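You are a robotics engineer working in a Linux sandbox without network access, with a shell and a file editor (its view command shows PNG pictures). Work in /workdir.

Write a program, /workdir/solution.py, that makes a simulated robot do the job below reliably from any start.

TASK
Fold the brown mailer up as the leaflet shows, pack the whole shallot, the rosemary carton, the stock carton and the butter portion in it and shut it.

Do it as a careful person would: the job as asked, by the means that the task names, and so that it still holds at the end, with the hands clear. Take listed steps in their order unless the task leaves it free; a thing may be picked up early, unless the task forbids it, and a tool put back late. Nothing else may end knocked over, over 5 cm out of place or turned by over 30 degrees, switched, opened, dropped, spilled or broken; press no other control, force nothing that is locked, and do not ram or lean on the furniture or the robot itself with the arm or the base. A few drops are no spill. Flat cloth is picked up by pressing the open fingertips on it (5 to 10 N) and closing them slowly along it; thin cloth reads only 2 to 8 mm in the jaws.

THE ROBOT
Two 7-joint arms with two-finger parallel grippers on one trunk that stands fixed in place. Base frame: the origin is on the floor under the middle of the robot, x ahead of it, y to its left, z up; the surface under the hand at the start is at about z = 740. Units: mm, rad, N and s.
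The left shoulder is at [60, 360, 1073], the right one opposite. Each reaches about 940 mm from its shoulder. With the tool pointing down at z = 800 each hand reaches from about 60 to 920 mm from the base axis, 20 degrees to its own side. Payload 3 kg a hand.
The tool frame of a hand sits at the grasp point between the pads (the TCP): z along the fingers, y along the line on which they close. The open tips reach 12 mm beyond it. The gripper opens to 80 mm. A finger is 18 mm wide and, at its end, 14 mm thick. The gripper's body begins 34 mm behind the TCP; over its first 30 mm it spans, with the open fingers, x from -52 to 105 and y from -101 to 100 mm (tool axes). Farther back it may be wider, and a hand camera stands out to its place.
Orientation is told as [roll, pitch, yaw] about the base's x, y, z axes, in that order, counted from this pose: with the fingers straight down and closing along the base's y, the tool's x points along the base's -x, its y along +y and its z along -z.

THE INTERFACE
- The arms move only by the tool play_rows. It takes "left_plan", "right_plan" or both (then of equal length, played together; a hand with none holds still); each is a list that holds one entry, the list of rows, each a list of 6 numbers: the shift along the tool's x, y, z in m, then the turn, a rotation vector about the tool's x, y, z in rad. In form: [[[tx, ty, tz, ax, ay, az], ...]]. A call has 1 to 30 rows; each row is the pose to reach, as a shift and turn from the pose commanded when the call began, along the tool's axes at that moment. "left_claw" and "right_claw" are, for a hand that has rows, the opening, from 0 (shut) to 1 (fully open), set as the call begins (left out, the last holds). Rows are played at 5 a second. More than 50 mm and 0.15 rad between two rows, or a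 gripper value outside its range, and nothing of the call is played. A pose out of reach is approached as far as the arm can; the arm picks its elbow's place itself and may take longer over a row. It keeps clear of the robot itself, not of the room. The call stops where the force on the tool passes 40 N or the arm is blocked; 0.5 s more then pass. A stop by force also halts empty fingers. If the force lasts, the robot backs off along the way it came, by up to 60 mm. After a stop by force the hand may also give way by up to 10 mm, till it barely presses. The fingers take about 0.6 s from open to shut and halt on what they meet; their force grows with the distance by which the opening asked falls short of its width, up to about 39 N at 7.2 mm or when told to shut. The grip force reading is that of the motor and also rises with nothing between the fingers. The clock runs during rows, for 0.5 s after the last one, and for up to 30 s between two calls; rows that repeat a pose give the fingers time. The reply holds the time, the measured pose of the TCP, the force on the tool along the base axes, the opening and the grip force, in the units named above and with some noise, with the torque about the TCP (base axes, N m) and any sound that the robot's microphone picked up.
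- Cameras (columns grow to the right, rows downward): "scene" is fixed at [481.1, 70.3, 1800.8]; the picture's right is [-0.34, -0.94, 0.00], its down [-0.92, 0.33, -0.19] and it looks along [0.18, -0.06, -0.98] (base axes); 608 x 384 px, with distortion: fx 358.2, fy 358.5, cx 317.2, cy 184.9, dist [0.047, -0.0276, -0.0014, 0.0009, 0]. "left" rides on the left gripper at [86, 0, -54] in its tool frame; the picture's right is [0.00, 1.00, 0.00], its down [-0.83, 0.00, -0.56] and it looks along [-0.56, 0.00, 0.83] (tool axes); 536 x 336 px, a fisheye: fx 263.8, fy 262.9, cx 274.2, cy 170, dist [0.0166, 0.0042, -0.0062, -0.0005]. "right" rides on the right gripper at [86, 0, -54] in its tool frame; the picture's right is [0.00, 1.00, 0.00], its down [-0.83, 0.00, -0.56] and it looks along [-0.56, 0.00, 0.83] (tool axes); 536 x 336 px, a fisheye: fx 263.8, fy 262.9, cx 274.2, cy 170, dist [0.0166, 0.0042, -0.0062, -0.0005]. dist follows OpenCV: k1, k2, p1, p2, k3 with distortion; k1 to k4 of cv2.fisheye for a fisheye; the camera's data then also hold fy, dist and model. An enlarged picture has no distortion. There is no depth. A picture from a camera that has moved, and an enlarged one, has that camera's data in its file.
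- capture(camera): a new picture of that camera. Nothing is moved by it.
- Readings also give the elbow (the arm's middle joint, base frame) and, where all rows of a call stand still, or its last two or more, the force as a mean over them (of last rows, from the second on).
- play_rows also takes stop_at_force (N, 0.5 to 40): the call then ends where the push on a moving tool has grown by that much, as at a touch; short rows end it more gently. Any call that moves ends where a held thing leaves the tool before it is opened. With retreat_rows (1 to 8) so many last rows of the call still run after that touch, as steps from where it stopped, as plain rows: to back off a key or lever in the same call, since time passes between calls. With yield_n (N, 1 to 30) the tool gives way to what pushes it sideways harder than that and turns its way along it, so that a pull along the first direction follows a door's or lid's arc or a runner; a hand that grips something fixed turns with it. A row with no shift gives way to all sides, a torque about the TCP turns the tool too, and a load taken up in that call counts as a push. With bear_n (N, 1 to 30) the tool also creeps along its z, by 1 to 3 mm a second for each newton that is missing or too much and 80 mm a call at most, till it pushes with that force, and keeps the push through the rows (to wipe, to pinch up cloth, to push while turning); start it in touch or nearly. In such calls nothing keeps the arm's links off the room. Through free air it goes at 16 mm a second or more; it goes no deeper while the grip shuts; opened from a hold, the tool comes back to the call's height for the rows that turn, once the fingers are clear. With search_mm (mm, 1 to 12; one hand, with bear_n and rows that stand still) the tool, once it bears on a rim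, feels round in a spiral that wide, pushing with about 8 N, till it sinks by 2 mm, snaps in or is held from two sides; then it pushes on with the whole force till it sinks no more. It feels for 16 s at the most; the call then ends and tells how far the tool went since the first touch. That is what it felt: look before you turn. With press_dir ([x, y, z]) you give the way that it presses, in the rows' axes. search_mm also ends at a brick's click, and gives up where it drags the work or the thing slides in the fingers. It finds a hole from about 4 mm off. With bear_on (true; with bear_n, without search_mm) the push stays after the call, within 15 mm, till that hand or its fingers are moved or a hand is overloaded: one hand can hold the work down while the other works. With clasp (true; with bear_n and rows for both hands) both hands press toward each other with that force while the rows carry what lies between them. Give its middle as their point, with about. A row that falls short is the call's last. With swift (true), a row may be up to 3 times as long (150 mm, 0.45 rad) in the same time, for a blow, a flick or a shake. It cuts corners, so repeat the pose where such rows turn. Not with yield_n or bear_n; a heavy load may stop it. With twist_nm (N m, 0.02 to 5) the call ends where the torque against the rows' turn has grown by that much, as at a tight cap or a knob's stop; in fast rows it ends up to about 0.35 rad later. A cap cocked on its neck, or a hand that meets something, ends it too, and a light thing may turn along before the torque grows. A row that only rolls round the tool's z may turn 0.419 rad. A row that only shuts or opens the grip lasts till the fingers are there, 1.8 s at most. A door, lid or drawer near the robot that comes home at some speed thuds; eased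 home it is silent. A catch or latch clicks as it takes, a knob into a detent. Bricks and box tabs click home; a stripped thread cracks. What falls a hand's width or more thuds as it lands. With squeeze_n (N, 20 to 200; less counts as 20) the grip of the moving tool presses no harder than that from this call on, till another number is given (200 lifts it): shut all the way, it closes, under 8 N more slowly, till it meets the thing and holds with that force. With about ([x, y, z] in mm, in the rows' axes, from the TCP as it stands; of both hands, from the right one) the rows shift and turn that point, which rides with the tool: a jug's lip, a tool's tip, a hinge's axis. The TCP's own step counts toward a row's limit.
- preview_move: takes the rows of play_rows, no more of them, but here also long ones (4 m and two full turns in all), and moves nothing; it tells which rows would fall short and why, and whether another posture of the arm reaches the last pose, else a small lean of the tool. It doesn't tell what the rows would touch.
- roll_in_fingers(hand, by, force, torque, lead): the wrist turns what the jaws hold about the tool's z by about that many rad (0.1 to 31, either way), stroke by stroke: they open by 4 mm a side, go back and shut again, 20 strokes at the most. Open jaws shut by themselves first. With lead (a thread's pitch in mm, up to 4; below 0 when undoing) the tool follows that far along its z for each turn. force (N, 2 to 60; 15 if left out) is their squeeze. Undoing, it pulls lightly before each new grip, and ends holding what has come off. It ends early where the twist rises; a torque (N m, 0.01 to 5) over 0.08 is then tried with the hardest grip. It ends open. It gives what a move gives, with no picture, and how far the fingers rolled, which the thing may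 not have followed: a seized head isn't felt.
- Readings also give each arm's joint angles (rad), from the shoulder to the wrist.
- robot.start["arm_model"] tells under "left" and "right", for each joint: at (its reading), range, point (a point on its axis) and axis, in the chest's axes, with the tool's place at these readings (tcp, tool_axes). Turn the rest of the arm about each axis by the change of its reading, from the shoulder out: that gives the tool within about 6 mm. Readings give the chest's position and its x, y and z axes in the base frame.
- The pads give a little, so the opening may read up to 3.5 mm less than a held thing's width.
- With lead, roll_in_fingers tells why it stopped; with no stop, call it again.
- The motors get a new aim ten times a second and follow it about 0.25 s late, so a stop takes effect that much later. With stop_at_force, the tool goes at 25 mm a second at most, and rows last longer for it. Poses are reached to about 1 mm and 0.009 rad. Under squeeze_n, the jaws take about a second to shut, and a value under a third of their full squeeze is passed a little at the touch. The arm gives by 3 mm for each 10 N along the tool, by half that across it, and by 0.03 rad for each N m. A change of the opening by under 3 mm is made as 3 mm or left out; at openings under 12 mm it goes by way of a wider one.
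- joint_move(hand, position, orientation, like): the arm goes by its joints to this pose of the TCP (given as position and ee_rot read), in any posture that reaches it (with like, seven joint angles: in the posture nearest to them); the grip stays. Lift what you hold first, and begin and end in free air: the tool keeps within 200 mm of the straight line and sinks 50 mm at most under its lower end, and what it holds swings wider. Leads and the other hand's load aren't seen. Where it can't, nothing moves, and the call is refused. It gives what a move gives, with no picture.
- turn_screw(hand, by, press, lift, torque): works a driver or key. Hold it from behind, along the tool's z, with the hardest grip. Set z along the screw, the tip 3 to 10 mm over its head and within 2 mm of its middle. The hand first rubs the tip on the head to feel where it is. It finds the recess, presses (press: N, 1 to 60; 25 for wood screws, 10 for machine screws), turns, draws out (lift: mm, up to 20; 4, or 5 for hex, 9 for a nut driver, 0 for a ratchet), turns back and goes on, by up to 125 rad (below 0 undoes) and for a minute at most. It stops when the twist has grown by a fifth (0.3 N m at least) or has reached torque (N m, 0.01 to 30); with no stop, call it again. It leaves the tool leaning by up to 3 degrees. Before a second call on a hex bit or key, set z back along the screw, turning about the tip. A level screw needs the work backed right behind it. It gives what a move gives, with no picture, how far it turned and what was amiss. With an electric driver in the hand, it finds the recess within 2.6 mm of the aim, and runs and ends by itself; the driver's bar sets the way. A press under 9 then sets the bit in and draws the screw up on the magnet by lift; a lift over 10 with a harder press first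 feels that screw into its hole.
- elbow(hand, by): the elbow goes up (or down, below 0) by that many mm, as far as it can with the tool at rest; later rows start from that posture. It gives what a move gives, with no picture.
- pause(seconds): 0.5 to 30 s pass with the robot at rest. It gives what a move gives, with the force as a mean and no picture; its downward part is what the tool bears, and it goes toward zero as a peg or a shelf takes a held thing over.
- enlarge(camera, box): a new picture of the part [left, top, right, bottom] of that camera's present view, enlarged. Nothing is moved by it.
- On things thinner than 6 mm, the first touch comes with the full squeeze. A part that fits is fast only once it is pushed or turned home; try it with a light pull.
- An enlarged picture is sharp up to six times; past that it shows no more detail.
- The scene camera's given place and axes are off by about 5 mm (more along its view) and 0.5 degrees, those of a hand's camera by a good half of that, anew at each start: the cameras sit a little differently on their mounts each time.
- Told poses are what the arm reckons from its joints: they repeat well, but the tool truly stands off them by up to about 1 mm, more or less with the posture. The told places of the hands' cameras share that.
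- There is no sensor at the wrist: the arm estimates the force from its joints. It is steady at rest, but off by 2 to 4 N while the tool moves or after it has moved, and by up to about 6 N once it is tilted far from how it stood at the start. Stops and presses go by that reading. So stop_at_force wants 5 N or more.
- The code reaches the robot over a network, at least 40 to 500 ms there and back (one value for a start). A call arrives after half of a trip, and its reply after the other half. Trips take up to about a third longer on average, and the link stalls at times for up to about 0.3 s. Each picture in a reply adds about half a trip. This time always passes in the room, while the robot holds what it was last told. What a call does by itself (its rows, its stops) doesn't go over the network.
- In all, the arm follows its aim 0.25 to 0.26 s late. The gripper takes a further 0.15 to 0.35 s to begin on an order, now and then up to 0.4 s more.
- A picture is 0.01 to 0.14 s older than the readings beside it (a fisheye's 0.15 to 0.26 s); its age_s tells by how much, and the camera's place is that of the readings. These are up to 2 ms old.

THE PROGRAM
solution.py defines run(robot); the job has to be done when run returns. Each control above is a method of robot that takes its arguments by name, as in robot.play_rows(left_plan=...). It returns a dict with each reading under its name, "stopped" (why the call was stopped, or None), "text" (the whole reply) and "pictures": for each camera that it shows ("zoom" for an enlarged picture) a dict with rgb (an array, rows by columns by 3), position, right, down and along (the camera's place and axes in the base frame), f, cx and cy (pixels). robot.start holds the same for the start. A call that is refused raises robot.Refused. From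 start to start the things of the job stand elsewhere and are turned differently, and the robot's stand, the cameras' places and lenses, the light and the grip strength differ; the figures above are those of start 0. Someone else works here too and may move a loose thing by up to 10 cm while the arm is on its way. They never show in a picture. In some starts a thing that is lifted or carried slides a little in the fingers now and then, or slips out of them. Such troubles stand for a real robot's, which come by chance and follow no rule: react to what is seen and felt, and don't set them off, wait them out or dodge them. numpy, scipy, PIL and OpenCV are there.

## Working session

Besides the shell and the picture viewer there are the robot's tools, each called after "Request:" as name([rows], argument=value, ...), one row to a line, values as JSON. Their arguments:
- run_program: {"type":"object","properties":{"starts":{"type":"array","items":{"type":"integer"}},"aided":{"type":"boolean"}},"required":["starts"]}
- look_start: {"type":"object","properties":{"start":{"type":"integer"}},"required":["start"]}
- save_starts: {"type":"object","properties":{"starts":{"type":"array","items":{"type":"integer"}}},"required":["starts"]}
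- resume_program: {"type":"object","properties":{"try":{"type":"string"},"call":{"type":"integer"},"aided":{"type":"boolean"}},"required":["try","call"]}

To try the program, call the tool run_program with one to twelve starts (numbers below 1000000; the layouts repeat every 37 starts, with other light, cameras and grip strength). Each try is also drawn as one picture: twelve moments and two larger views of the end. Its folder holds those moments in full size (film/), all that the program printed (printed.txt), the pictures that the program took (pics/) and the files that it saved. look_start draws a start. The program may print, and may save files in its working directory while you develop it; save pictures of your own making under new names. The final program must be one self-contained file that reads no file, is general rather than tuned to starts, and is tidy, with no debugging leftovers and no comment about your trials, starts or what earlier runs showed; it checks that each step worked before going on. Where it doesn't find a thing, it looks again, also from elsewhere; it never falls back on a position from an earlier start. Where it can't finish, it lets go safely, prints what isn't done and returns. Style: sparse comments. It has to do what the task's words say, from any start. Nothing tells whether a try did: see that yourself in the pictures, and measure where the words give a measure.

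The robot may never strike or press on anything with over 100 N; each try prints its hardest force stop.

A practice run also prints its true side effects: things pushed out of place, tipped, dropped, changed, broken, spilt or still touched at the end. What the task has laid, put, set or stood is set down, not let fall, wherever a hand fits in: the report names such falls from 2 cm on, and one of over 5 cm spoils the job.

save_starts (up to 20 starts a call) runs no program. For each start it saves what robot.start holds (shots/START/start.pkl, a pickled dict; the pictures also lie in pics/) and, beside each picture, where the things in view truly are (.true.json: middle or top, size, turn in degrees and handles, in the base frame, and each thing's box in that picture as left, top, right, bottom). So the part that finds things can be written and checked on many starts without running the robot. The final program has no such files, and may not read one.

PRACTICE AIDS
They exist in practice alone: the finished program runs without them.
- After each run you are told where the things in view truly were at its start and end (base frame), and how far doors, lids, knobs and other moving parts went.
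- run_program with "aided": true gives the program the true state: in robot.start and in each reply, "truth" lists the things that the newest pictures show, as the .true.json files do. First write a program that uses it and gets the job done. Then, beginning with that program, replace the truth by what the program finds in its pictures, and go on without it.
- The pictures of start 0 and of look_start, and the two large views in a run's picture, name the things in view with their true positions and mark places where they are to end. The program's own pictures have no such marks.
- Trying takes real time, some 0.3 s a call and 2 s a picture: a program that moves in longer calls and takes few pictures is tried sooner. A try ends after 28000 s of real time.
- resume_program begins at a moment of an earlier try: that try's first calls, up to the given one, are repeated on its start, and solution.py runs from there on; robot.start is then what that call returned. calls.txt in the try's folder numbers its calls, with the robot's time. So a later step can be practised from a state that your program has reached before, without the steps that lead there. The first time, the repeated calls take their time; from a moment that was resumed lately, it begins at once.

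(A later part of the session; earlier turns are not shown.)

View /workdir/view/a.png

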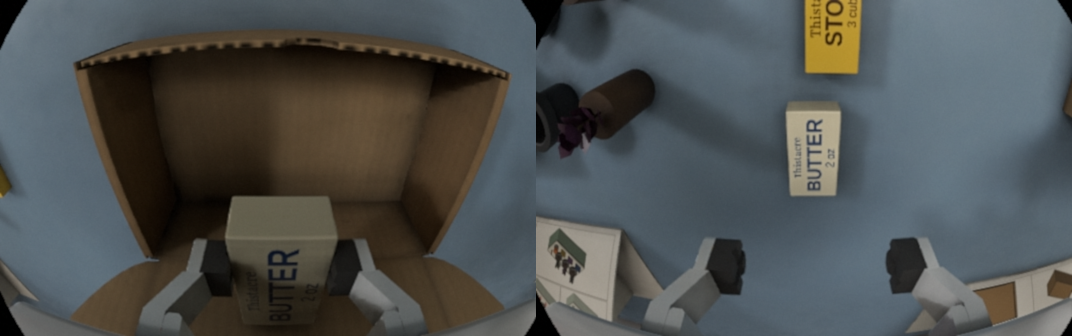

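```bash
cd /workdir && wc -l src/*.py && cat src/a_geom.py src/b_vision.py
```

```text
  202 src/a_geom.py
  322 src/b_vision.py
  288 src/c_arms.py
  147 src/d_poses.py
  117 src/e_plan.py
  713 src/f_job.py
 1789 total
"""Fold the mailer, pack the four groceries and shut it."""
import re

import cv2
import numpy as np
from numpy.linalg import inv, norm
from scipy.spatial.transform import Rotation

TABLE = 740.0
CARD = 3.2
SIDE = {'left': 1, 'right': -1}
OTHER = {'left': 'right', 'right': 'left'}
DOWN = np.diag([-1.0, 1.0, -1.0])


class Failed(Exception):
    """A step could not be completed."""


# Geometry: millimetres and degrees, poses as 4 x 4 matrices.

def cos(a):
    return np.cos(np.radians(a))


def sin(a):
    return np.sin(np.radians(a))


def wrap(a, period=360):
    return (a + period / 2) % period - period / 2


def turn(x=0.0, y=0.0, z=0.0):
    return cv2.Rodrigues(np.radians([float(x), float(y), float(z)]))[0]


def turn_of(R):
    return Rotation.from_matrix(R).as_rotvec(degrees=True)


def pose(p, R=None):
    T = np.eye(4)
    T[:3, 3] = p
    if R is not None:
        T[:3, :3] = R
    return T


def axes(x, z):
    z = np.asarray(z, float) / norm(z)
    x = np.asarray(x, float) - z * np.dot(x, z)
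    x /= norm(x)
    return np.c_[x, np.cross(z, x), z]


def moved(T, points):
    return np.asarray(points, float) @ T[:3, :3].T + T[:3, 3]


def on_table(x, y, yaw=0.0):
    return pose([x, y, TABLE], turn(z=yaw))


def yaw_of(T):
    return np.degrees(np.arctan2(T[1, 0], T[0, 0]))


def above(x, y, height, yaw=0.0, pitch=0.0):
    return pose([x, y, TABLE + height], turn(z=yaw) @ turn(y=pitch) @ DOWN)


def up(T, d):
    return pose([0, 0, d]) @ T


def back(T, d):
    return T @ pose([0, 0, -d])


def apart(A, B):
    return norm(A[:3, 3] - B[:3, 3]), norm(turn_of(A[:3, :3].T @ B[:3, :3]))


def blend(A, B, t):
    R = A[:3, :3] @ turn(*turn_of(A[:3, :3].T @ B[:3, :3]) * t)
    return pose(A[:3, 3] + (B[:3, 3] - A[:3, 3]) * t, R)


def steps(keys, n):
    """n even steps from each key to the next, without the first key."""
    keys = np.asarray(keys, float)
    return [a + (b - a) * t for a, b in zip(keys, keys[1:]) for t in np.arange(1, n + 1) / n]


def grid(*ranges):
    return np.stack(np.meshgrid(*ranges, indexing='ij'), -1).reshape(-1, len(ranges)).astype(float)


def rectangle(u0, u1, v0, v1):
    return [(u0, v0), (u1, v0), (u1, v1), (u0, v1)]


def depth_in(outline, points):
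    """How far each point lies inside a convex outline (negative outside)."""
    a = np.asarray(outline, float)
    e = np.roll(a, -1, 0) - a
    d = np.asarray(points)[:, None, :2] - a
    cross = (e[:, 0] * d[..., 1] - e[:, 1] * d[..., 0]) / norm(e, axis=1)
    return np.maximum(cross.min(1), (-cross).min(1))


# The mailer's frame: origin under the middle of its floor, u to the right, v toward the lid.
# Side s is -1 (left) or 1 (right). A crease is given by a point on it and its outward normal.

def crease(u, v, nu, nv, angle):
    p = np.array([u, v, CARD / 2])
    R = turn(nv * angle, -nu * angle)
    return pose(p - R @ p, R)


def panel_table():
    ear = [(105, 72), (169, 72), (169, 114), (145, 127), (105, 130)]
    wing = [(97, 133.5), (107, 136), (124.5, 150), (140, 172.5), (150.3, 191), (150.3, 240.5), (97, 259.3)]
    flap = [(-92, 266.6), (92, 266.6), (92, 305), (86, 317), (72, 323), (-72, 323), (-86, 317), (-92, 305)]
    table = {
        'floor': (None, (0, 0, 0, 0), rectangle(-108.2, 108.2, -69, 69)),
        'front': ('floor', (0, -69, 0, -1), rectangle(-105, 105, -132, -69)),
        'back': ('floor', (0, 69, 0, 1), rectangle(-105, 105, 69, 132.2)),
        'lid': ('back', (0, 132.2, 0, 1), rectangle(-97, 97, 132.2, 266.6)),
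        'flap': ('lid', (0, 266.6, 0, 1), flap)}
    for s in (-1, 1):
        for name, parent, u, outline in (
                ('front ear', 'front', 105, [(u, -v) for u, v in ear]),
                ('back ear', 'back', 105, ear),
                ('wing', 'lid', 97, wing),
                ('outer', 'floor', 108.2, rectangle(108.2, 171.3, -70, 70)),
                ('top', ('outer', s), 171.3, rectangle(171.3, 178, -66.5, 66.5)),
                ('inner', ('top', s), 178, [(178, -66), (239, -63), (239, 63), (178, 66)])):
            table[name, s] = parent, (s * u, 0, s, 0), [(s * a, b) for a, b in outline]
    return table


PANELS = panel_table()


def fold(name, angle):
    return crease(*PANELS[name][1], angle)


class Shape:
    """Flat slabs, sampled along their rims and over their faces. The state holds x, y, yaw and angles."""

    def __init__(self, outlines, thickness, spacing):
        self.thickness = thickness
        self.rims, self.faces = [], []
        for outline in outlines:
            a = np.asarray(outline, float)
            rim = [p + (q - p) * (k + 0.5) / n
                   for p, q in zip(a, np.roll(a, -1, 0))
                   for n in [max(1, round(norm(q - p) / spacing))] for k in range(n)]
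            self.rims.append(np.c_[rim, np.zeros(len(rim))])
            cells = grid(*[np.arange(lo + spacing, hi, 2 * spacing) for lo, hi in zip(a.min(0), a.max(0))])
            cells = cells[depth_in(a, cells) > 0] if len(cells) else cells
            self.faces.append(np.c_[cells, np.full(len(cells), thickness / 2)])
        ends = np.cumsum([0] + [len(rim) for rim in self.rims])
        self.spans = [np.arange(a, b) for a, b in zip(ends, ends[1:])]
        self.next = np.concatenate([np.roll(span, -1) for span in self.spans])
        self.prior = np.concatenate([np.roll(span, 1) for span in self.spans])

    def frames(self, state):
        return [up(frame_of(state), state.get('rise', 0))]

    def rim(self, state):
        """The lower and the upper rim points, 2 x n x 3."""
        frames = self.frames(state)
        return np.array([np.concatenate([moved(T, rim + [0, 0, z]) for T, rim in zip(frames, self.rims)])
                         for z in (0, self.thickness)])

    def face(self, state):
        return np.concatenate([moved(T, face) for T, face in zip(self.frames(state), self.faces)])


class Blank(Shape):
    def frames(self, state):
        placed = {None: frame_of(state)}
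        for name, (parent, _, _) in PANELS.items():
            placed[name] = placed[parent] @ fold(name, state[name]) if state.get(name) else placed[parent]
        return [placed[name] for name in PANELS]


def frame_of(state):
    return on_table(state['x'], state['y'], state['yaw'])


def placed_at(state, M):
    return {**state, 'x': M[0, 3], 'y': M[1, 3], 'yaw': yaw_of(M)}


MAILER = Blank([outline for _, _, outline in PANELS.values()], CARD, 7)

GOODS = {'butter': (75, 38, 22), 'rosemary': (120, 45, 22), 'stock': (88, 34, 22), 'shallot': (54, 34, 31)}


# Vision. Colours are told relative to the table's: warmth is log(R / B), green and light likewise.

def ramp(x, lo, hi):
    return np.clip((x - lo) / (hi - lo), 0, 1)


COLOURS = {
    'table': lambda w, g, l: (w < 0.17) & (np.abs(g) < 0.1),
    'card': lambda w, g, l: (w > 0.55) & (w < 1.05) & (g > -0.035) & (g < 0.11),
    'shallot': lambda w, g, l: (w > 0.7) & (g < -0.035),
    'rosemary': lambda w, g, l: (w < 0.7) & (g > 0.13),
    'stock': lambda w, g, l: (w > 0.8) & (g > 0.15),
    'butter': lambda w, g, l: (w > 0.25) & (w < 0.55) & (np.abs(g - 0.02) < 0.06) & (l > -0.35)}


class Camera:
    """What is learnt about one camera: the error of its mount and the table's colour in it."""

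    def __init__(self, name):
        self.name = name
        self.error = np.zeros(6)
        self.tint = None


class View:
    def __init__(self, camera, picture):
        self.camera, self.picture = camera, picture
        self.told = pose(picture['position'], np.c_[picture['right'], picture['down'], picture['along']])
        self.rgb = cv2.GaussianBlur(picture['rgb'].astype(np.float32), (0, 0), 0.7) + 2
        r, g, b = np.log(self.rgb).transpose(2, 0, 1)
        colour = np.dstack([r - b, g - (r + b) / 2, (r + g + b) / 3])
        cloth = self.read(colour, grid(range(350, 760, 8), range(-480, 480, 8), [TABLE]))
        cloth = cloth[np.isfinite(cloth[:, 0]) & (cloth[:, 2] > 3.3)]
        if camera.tint is None:
            camera.tint = np.median(cloth[cloth[:, 0] <= np.percentile(cloth[:, 0], 45)], 0)
        plain = cloth[np.abs(cloth[:, 0] - camera.tint[0]) < 0.1, 2]
        light = np.median(plain) if len(plain) > 50 else camera.tint[2]
        self.colour = (colour - [*camera.tint[:2], light]).transpose(2, 0, 1)
        self.bright = colour[..., 2] > 2.7
        self.masks = {}

    def place(self, error=None):
        error = self.camera.error if error is None else error
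        return self.told @ pose(error[:3], turn(*error[3:]))

    def project(self, points, error=None):
        c = self.picture
        x, y, z = np.moveaxis(moved(inv(self.place(error)), points), -1, 0)
        if c.get('model') == 'fisheye':
            r = np.hypot(x, y) + 1e-9
            angle = np.minimum(np.arctan2(r, z), 1.6)
            scale = angle * np.polyval(np.r_[c['dist'][::-1], 1], angle ** 2) / r
            u, v = x * scale, y * scale
        else:
            u, v = x / np.maximum(z, 1), y / np.maximum(z, 1)
            if c.get('dist') is not None:
                k1, k2, p1, p2, k3 = c['dist']
                r2 = np.minimum(u * u + v * v, 2)
                scale = np.polyval([k3, k2, k1, 1], r2)
                u, v = (u * scale + 2 * p1 * u * v + p2 * (r2 + 2 * u * u),
                        v * scale + 2 * p2 * u * v + p1 * (r2 + 2 * v * v))
        return np.stack([c['f'] * u + c['cx'], c.get('fy', c['f']) * v + c['cy']], -1)

    def read(self, image, points):
        return pixels(image, self.project(points))

    def mask(self, *kinds):
        if kinds not in self.masks:
            shown = np.any([COLOURS[kind](*self.colour) for kind in kinds], 0) & self.bright
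            self.masks[kinds] = shown.astype(np.float32)
        return self.masks[kinds]

    def shows(self, points, *kinds):
        return self.read(self.mask(*kinds), points) > 0.5


def pixels(image, uv):
    """Interpolated image values; NaN outside the picture."""
    flat = np.clip(uv.reshape(-1, 2), -9, 9999).astype(np.float32)
    padded = np.r_[flat, np.zeros((-len(flat) % 1024 or 1024, 2), np.float32)].reshape(-1, 1024, 2)
    values = cv2.remap(image.astype(np.float32, copy=False), padded, None, cv2.INTER_LINEAR, borderValue=[np.nan] * 4)
    return values.reshape(-1, *image.shape[2:])[:len(flat)].reshape(*uv.shape[:-1], *image.shape[2:])


def silhouette(shape, view, uv):
    cover = np.zeros(view.rgb.shape[:2], np.uint8)
    corners = np.round(np.clip(uv, -3000, 3000) * 8).astype(np.int32)
    for span in shape.spans:
        for mix in (0, 0.5, 1):
            outline = corners[0, span] + np.round(mix * (corners[1, span] - corners[0, span])).astype(np.int32)
            cv2.fillPoly(cover, [outline], 1, shift=3)
    return cover


def find_edges(shape, state, view, kind, reach):
    """Pairs outline points of the shape with the nearest step from its colour to the ground's."""
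    rim = shape.rim(state)
    uv = view.project(rim)
    middle = uv.mean(0)
    normal = (middle[shape.next] - middle[shape.prior])[:, ::-1] * [1, -1]
    normal /= norm(normal, axis=1, keepdims=True) + 1e-9
    for span in shape.spans:
        normal[span] *= np.sign(((middle[span] - middle[span].mean(0)) * normal[span]).sum(1, keepdims=True))
    level = ((uv[1] - uv[0]) * normal).sum(1) > 0
    outer = np.where(level[:, None], uv[1], uv[0])
    cover = silhouette(shape, view, uv)
    index = np.flatnonzero((pixels(cover, outer + 3 * normal) < 0.1) & (pixels(cover, outer + 6 * normal) < 0.1))
    if not len(index):
        return index, np.zeros(0), np.zeros((0, 2)), np.zeros((0, 2)), 0
    outer, normal, level = outer[index], normal[index], level[index].astype(int)
    per_mm = view.picture['f'] / norm(rim[0, index] - view.told[:3, 3], axis=1)
    limit = np.maximum(2.0, reach * per_mm)
    t = np.arange(-np.ceil(limit.max()) - 5, np.ceil(limit.max()) + 5.1, 0.5)
    line = outer[:, None] + t[:, None] * normal[:, None]
    own = view.mask(kind) if kind == 'card' else closed(view.mask(kind))
    ground = view.mask('table') if kind == 'card' else view.mask('table', 'card') * (1 - own)
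    inside, outside = np.nan_to_num(pixels(own, line)), np.nan_to_num(pixels(ground, line))
    before = np.mean([np.roll(inside, k, 1) for k in (3, 5, 7)], 0)
    after = np.mean([np.roll(outside, -k, 1) for k in (4, 6, 8)], 0)
    step = (before > 0.6) & (after > 0.6) & (np.abs(t) <= limit[:, None])
    step &= np.roll(outside, -2, 1) + np.roll(inside, 1, 1) > 0.5
    nearest = np.where(step, np.abs(t), 1e9).argmin(1)
    found = step[np.arange(len(index)), nearest]
    wrong = (inside[:, (t > 2) & (t < 5)].mean(1) > 0.7) | (outside[:, (t < -2) & (t > -5)].mean(1) > 0.7)
    window = np.clip(nearest[:, None] + np.arange(-9, 10), 0, len(t) - 1)
    around = np.take_along_axis(line, window[..., None], 1)
    if kind == 'card':
        rgb = np.nan_to_num(pixels(view.rgb, around))
        excess = rgb[..., 0] - np.exp(view.camera.tint[0]) * rgb[..., 2]
        low, high = excess[:, -3:].mean(1, keepdims=True), excess[:, :3].mean(1, keepdims=True)
        share = np.clip((excess - low) / np.maximum(high - low, 1), 0, 1)
    else:
        share = (np.take_along_axis(inside, window, 1) + 1 - np.take_along_axis(outside, window, 1)) / 2
    offset = t[nearest] - 4.75 + 0.5 * share.sum(1)
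    seen = outer + offset[:, None] * normal
    return index[found], level[found], normal[found], seen[found], int((wrong & ~found).sum())


def closed(mask):
    return cv2.morphologyEx(mask, cv2.MORPH_CLOSE, cv2.getStructuringElement(cv2.MORPH_ELLIPSE, (9, 9)))


def fit(shape, state, doubt, views, kind='card', reaches=(25, 15, 8, 4, 2.5), calibrate=False):
    """Fits the entries of the state named in doubt (their prior spreads) to the outlines seen.

    Returns the new state, the spread left in each entry, and the share and number of outline points that agree.
    """
    keys = list(doubt)
    cameras = list({view.camera.name: view.camera for view in views}.values()) if calibrate else []
    spread = np.array([doubt[key] for key in keys], float)
    for camera in cameras:
        spread = np.r_[spread, np.repeat([3, 0.3], 3) * (1.7 if camera.name == 'scene' else 1)]
    start = np.r_[[state.get(key, 0.0) for key in keys], np.zeros(6 * len(cameras))]
    x = np.concatenate([start[:len(keys)]] + [camera.error for camera in cameras])

    def state_of(values):
        return {**state, **dict(zip(keys, values))}

    for reach in reaches:
        pairs = [find_edges(shape, state_of(x), view, kind, reach) for view in views]
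        rims = [shape.rim(state_of(x))] + [shape.rim(state_of(x + 0.1 * e)) for e in np.eye(len(x))[:len(keys)]]
        rows, misses, weights = [], [], []
        for view, (index, level, normal, seen, _) in zip(views, pairs):
            def miss(rim, error=None):
                return ((view.project(rim[level, index], error) - seen) * normal).sum(1) * mm
            if len(index):
                mm = norm(rims[0][0, index] - view.told[:3, 3], axis=1) / view.picture['f']
                now = miss(rims[0])
                J = np.zeros((len(index), len(x)))
                J[:, :len(keys)] = np.array([miss(rim) - now for rim in rims[1:]]).T / 0.1
                if calibrate:
                    k = len(keys) + 6 * cameras.index(view.camera)
                    J[:, k:k + 6] = np.array([miss(rims[0], view.camera.error + 0.02 * e) - now
                                              for e in np.eye(6)]).T / 0.02
                rows.append(J)
                misses.append(now)
                weights.append(0.25 / (0.5 + (0.6 * mm) ** 2))
        if not rows:
            return state, dict(doubt), 0.0, 0
        J, now, weight = np.concatenate(rows), np.concatenate(misses), np.concatenate(weights)
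        change = np.zeros(len(x))
        for _ in range(4):
            w = weight / (1 + ((now + J @ change) / (0.35 * reach)) ** 2)
            H = J.T @ (w[:, None] * J) + np.diag(spread ** -2.0)
            change = -np.linalg.solve(H, J.T @ (w * now) + (x - start) / spread ** 2)
        x = x + change
        for k, camera in enumerate(cameras):
            camera.error = x[len(keys) + 6 * k:][:6]
    agree = len(now)
    return state_of(x), dict(zip(keys, np.sqrt(np.diag(inv(H))))), agree / (agree + sum(p[4] for p in pairs)), agree


def search(shape, state, views, kind, radius, step, yaws):
    """The place near the given one where the shape covers the most of its colour and the least table."""
    body = moved(inv(frame_of(state)), shape.face(state))
    body = body[::max(1, len(body) // 150)]
    span = np.arange(-radius - norm(body, axis=1).max() - 2 * step, radius + norm(body, axis=1).max() + 2 * step, step)
    shifts = grid(*[np.arange(-(radius // step), radius // step + 1)] * 2).astype(int)
    heights, layer = np.unique(np.round(body[:, 2] / 12) * 12 + shape.thickness / 2, return_inverse=True)
    cells = grid(heights + TABLE, span + state['x'], span + state['y'])[:, [1, 2, 0]]
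    votes = sum(np.nan_to_num(view.read(view.mask(kind) - view.mask('table'), cells)) for view in views)
    votes = votes.reshape(len(heights), len(span), len(span))
    best = -np.inf, state
    for yaw in state['yaw'] + np.asarray(yaws):
        cell = np.round((body @ turn(z=yaw).T - span[0])[:, :2] / step).astype(int)
        score = votes[layer, cell[:, 0] + shifts[:, :1], cell[:, 1] + shifts[:, 1:]].sum(1)
        score -= 1e-3 * norm(shifts, axis=1)
        dx, dy = shifts[score.argmax()] * step
        if score.max() > best[0]:
            best = score.max(), {**state, 'x': state['x'] + dx, 'y': state['y'] + dy, 'yaw': yaw}
    return best[1]


def scan(state, key, angles, views):
    """The crease angle at which the mailer's outline explains the pictures best; ties go to the expected one."""
    scores = np.zeros(len(angles))
    for k, angle in enumerate(angles):
        rim = MAILER.rim({**state, key: angle})
        for view in views:
            mm = norm(rim.mean((0, 1)) - view.told[:3, 3]) / view.picture['f']
            cover = silhouette(MAILER, view, view.project(rim)) > 0
            scores[k] += (view.mask('card')[cover].sum() - view.mask('table')[cover].sum()) * mm ** 2
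    return angles[np.argmax(scores - 4 * np.abs(np.asarray(angles) - state.get(key, 0)))]


def find_item(name, views, x=550, y=0, radius=700):
    """The best-fitting place of a grocery, lying on its face or on its side, or None."""
    length, width, height = GOODS[name]
    xs, ys = (np.arange(max(lo, c - radius), min(hi, c + radius), 4.0) for c, lo, hi in ((x, 130, 960), (y, -720, 720)))
    cells = grid(xs, ys, [TABLE + 0.7 * height])
    masks = [closed(cv2.morphologyEx(view.mask(name), cv2.MORPH_OPEN, np.ones((3, 3)))) for view in views]
    layers = np.array([view.read(mask, cells).reshape(len(xs), len(ys)) for view, mask in zip(views, masks)])
    agreement = np.nansum(layers, 0) / (np.isfinite(layers).sum(0) + 1)
    spots = []
    for layer in layers:
        _, _, stats, centres = cv2.connectedComponentsWithStats((layer > 0.5).astype(np.uint8))
        for area, (j, i) in zip(stats[1:, 4] * 16 / (length * width), centres[1:].astype(int)):
            if 0.3 < area < 2.6:
                spots.append((abs(np.log(area / 1.1)) - 2 * agreement[i, j], np.array([xs[i], ys[j]])))
    found, tried = [], []
    for _, spot in sorted(spots, key=lambda entry: entry[0]):
        if len(tried) < 8 and all(norm(spot - other) > 25 for other in tried):
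            tried.append(spot)
            for size in [(length, width, height)] + [(length, height, width)] * (name != 'shallot'):
                found.append(fit_item(name, size, views, *spot))
    best = max(found, key=lambda item: item['score'], default=None)
    return best if best and best['score'] > 0.3 else None


def fit_item(name, size, views, x, y, rise=0):
    length, width, height = size
    state = {'x': x, 'y': y, 'yaw': 0.0, 'size': size, 'rise': rise}
    if name == 'shallot':
        shape = Shape([[(25 * cos(a), 16.5 * sin(a)) for a in range(0, 360, 15)]], 10, 3)
        state['rise'] += 10.5
    else:
        shape = Shape([rectangle(-length / 2, length / 2, -width / 2, width / 2)], height, 4)
    state = search(shape, state, views, name, 21, 3, range(0, 180, 8))
    state, _, share, count = fit(shape, state, {'x': 10, 'y': 10, 'yaw': 15}, views, name, (10, 6, 4, 3))
    face = shape.face(state)
    seen = [(np.nan_to_num(view.read(view.mask(name), face)).mean(), len(find_edges(shape, state, view, name, 3)[0]))
            for view in views]
    filled = sum(fill * n for fill, n in seen) / max(count, 1)
    return {**state, 'score': share ** 2 * ramp(filled, 0.2, 0.55) * min(1, count / (0.55 * len(shape.next)))}


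class Room:
    """A map of the table: where it is bare, and how high the things on it stand."""
    CELL = 6.0

    def __init__(self, views, mailer, items):
        self.xs, self.ys = np.arange(100, 1100, self.CELL), np.arange(-760, 760, self.CELL)
        cells = grid(self.xs, self.ys, [TABLE])
        open_to = [np.maximum(view.mask('table') * (view.colour[2] > -0.9),
                              cv2.dilate(silhouette(MAILER, view, view.project(MAILER.rim(mailer))), np.ones((5, 5))))
                   for view in views]
        hidden, self.height = np.ones(len(cells), bool), np.zeros(len(cells))
        for z in range(0, 130, 16):
            for view, image in zip(views, open_to):
                hidden[hidden] = ~(view.read(image, cells[hidden] + [0, 0, z]) > 0.7)
            self.height[hidden] = z + 16
        self.height = self.height.reshape(len(self.xs), len(self.ys))
        for item in items:
            self.height[self.draw([footprint(item, 12)])] = 0
        taken = cv2.morphologyEx((self.height > 0).astype(np.uint8), cv2.MORPH_OPEN, np.ones((2, 2)))
        middle = np.abs(self.ys) < 400
        edge = np.median(self.xs[(taken[:, middle] == 0).argmax(0)])
        self.bare = (taken == 0) & (self.xs > edge + 12)[:, None]
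        self.height[(taken == 0) | (self.xs < edge + 24)[:, None]] = 0
        # Leaflets are wide and lean back.
        far = ((self.height > 0) & (self.xs > edge + 420)[:, None]).astype(np.uint8)
        blobs = cv2.connectedComponents(far)[1]
        behind = np.isin(blobs, blobs[cv2.morphologyEx(far, cv2.MORPH_OPEN, np.ones((15, 25))) > 0])
        self.height[behind] = (20 + 1.4 * self.CELL * np.cumsum(behind, 0))[behind]
        self.depth = self.xs[behind[:, np.abs(self.ys) < 260].any(1)].min(initial=self.xs[-1])

    def cells(self, points):
        index = np.round((np.asarray(points)[:, :2] - [self.xs[0], self.ys[0]]) / self.CELL).astype(int)
        return np.clip(index, 0, [len(self.xs) - 1, len(self.ys) - 1])

    def draw(self, outlines):
        image = np.zeros((len(self.xs), len(self.ys)), np.uint8)
        for outline in outlines:
            cv2.fillConvexPoly(image, self.cells(outline)[:, ::-1].astype(np.int32), 1)
        return image > 0

    def relief(self, items=()):
        height = self.height.copy()
        for item in items:
            height[self.draw([footprint(item)])] = item['size'][2] + 4
        return cv2.dilate(height, np.ones((3, 3)))

    def clashes(self, relief, points):
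        height = relief[tuple(self.cells(points).T)]
        return int(((height > 0) & (points[:, 2] - TABLE < height + 4)).sum())


def footprint(item, margin=0):
    a, b = item['size'][0] / 2 + margin, item['size'][1] / 2 + margin
    return moved(frame_of(item), [(u, v, 0) for u, v in rectangle(-a, a, -b, b)])
```

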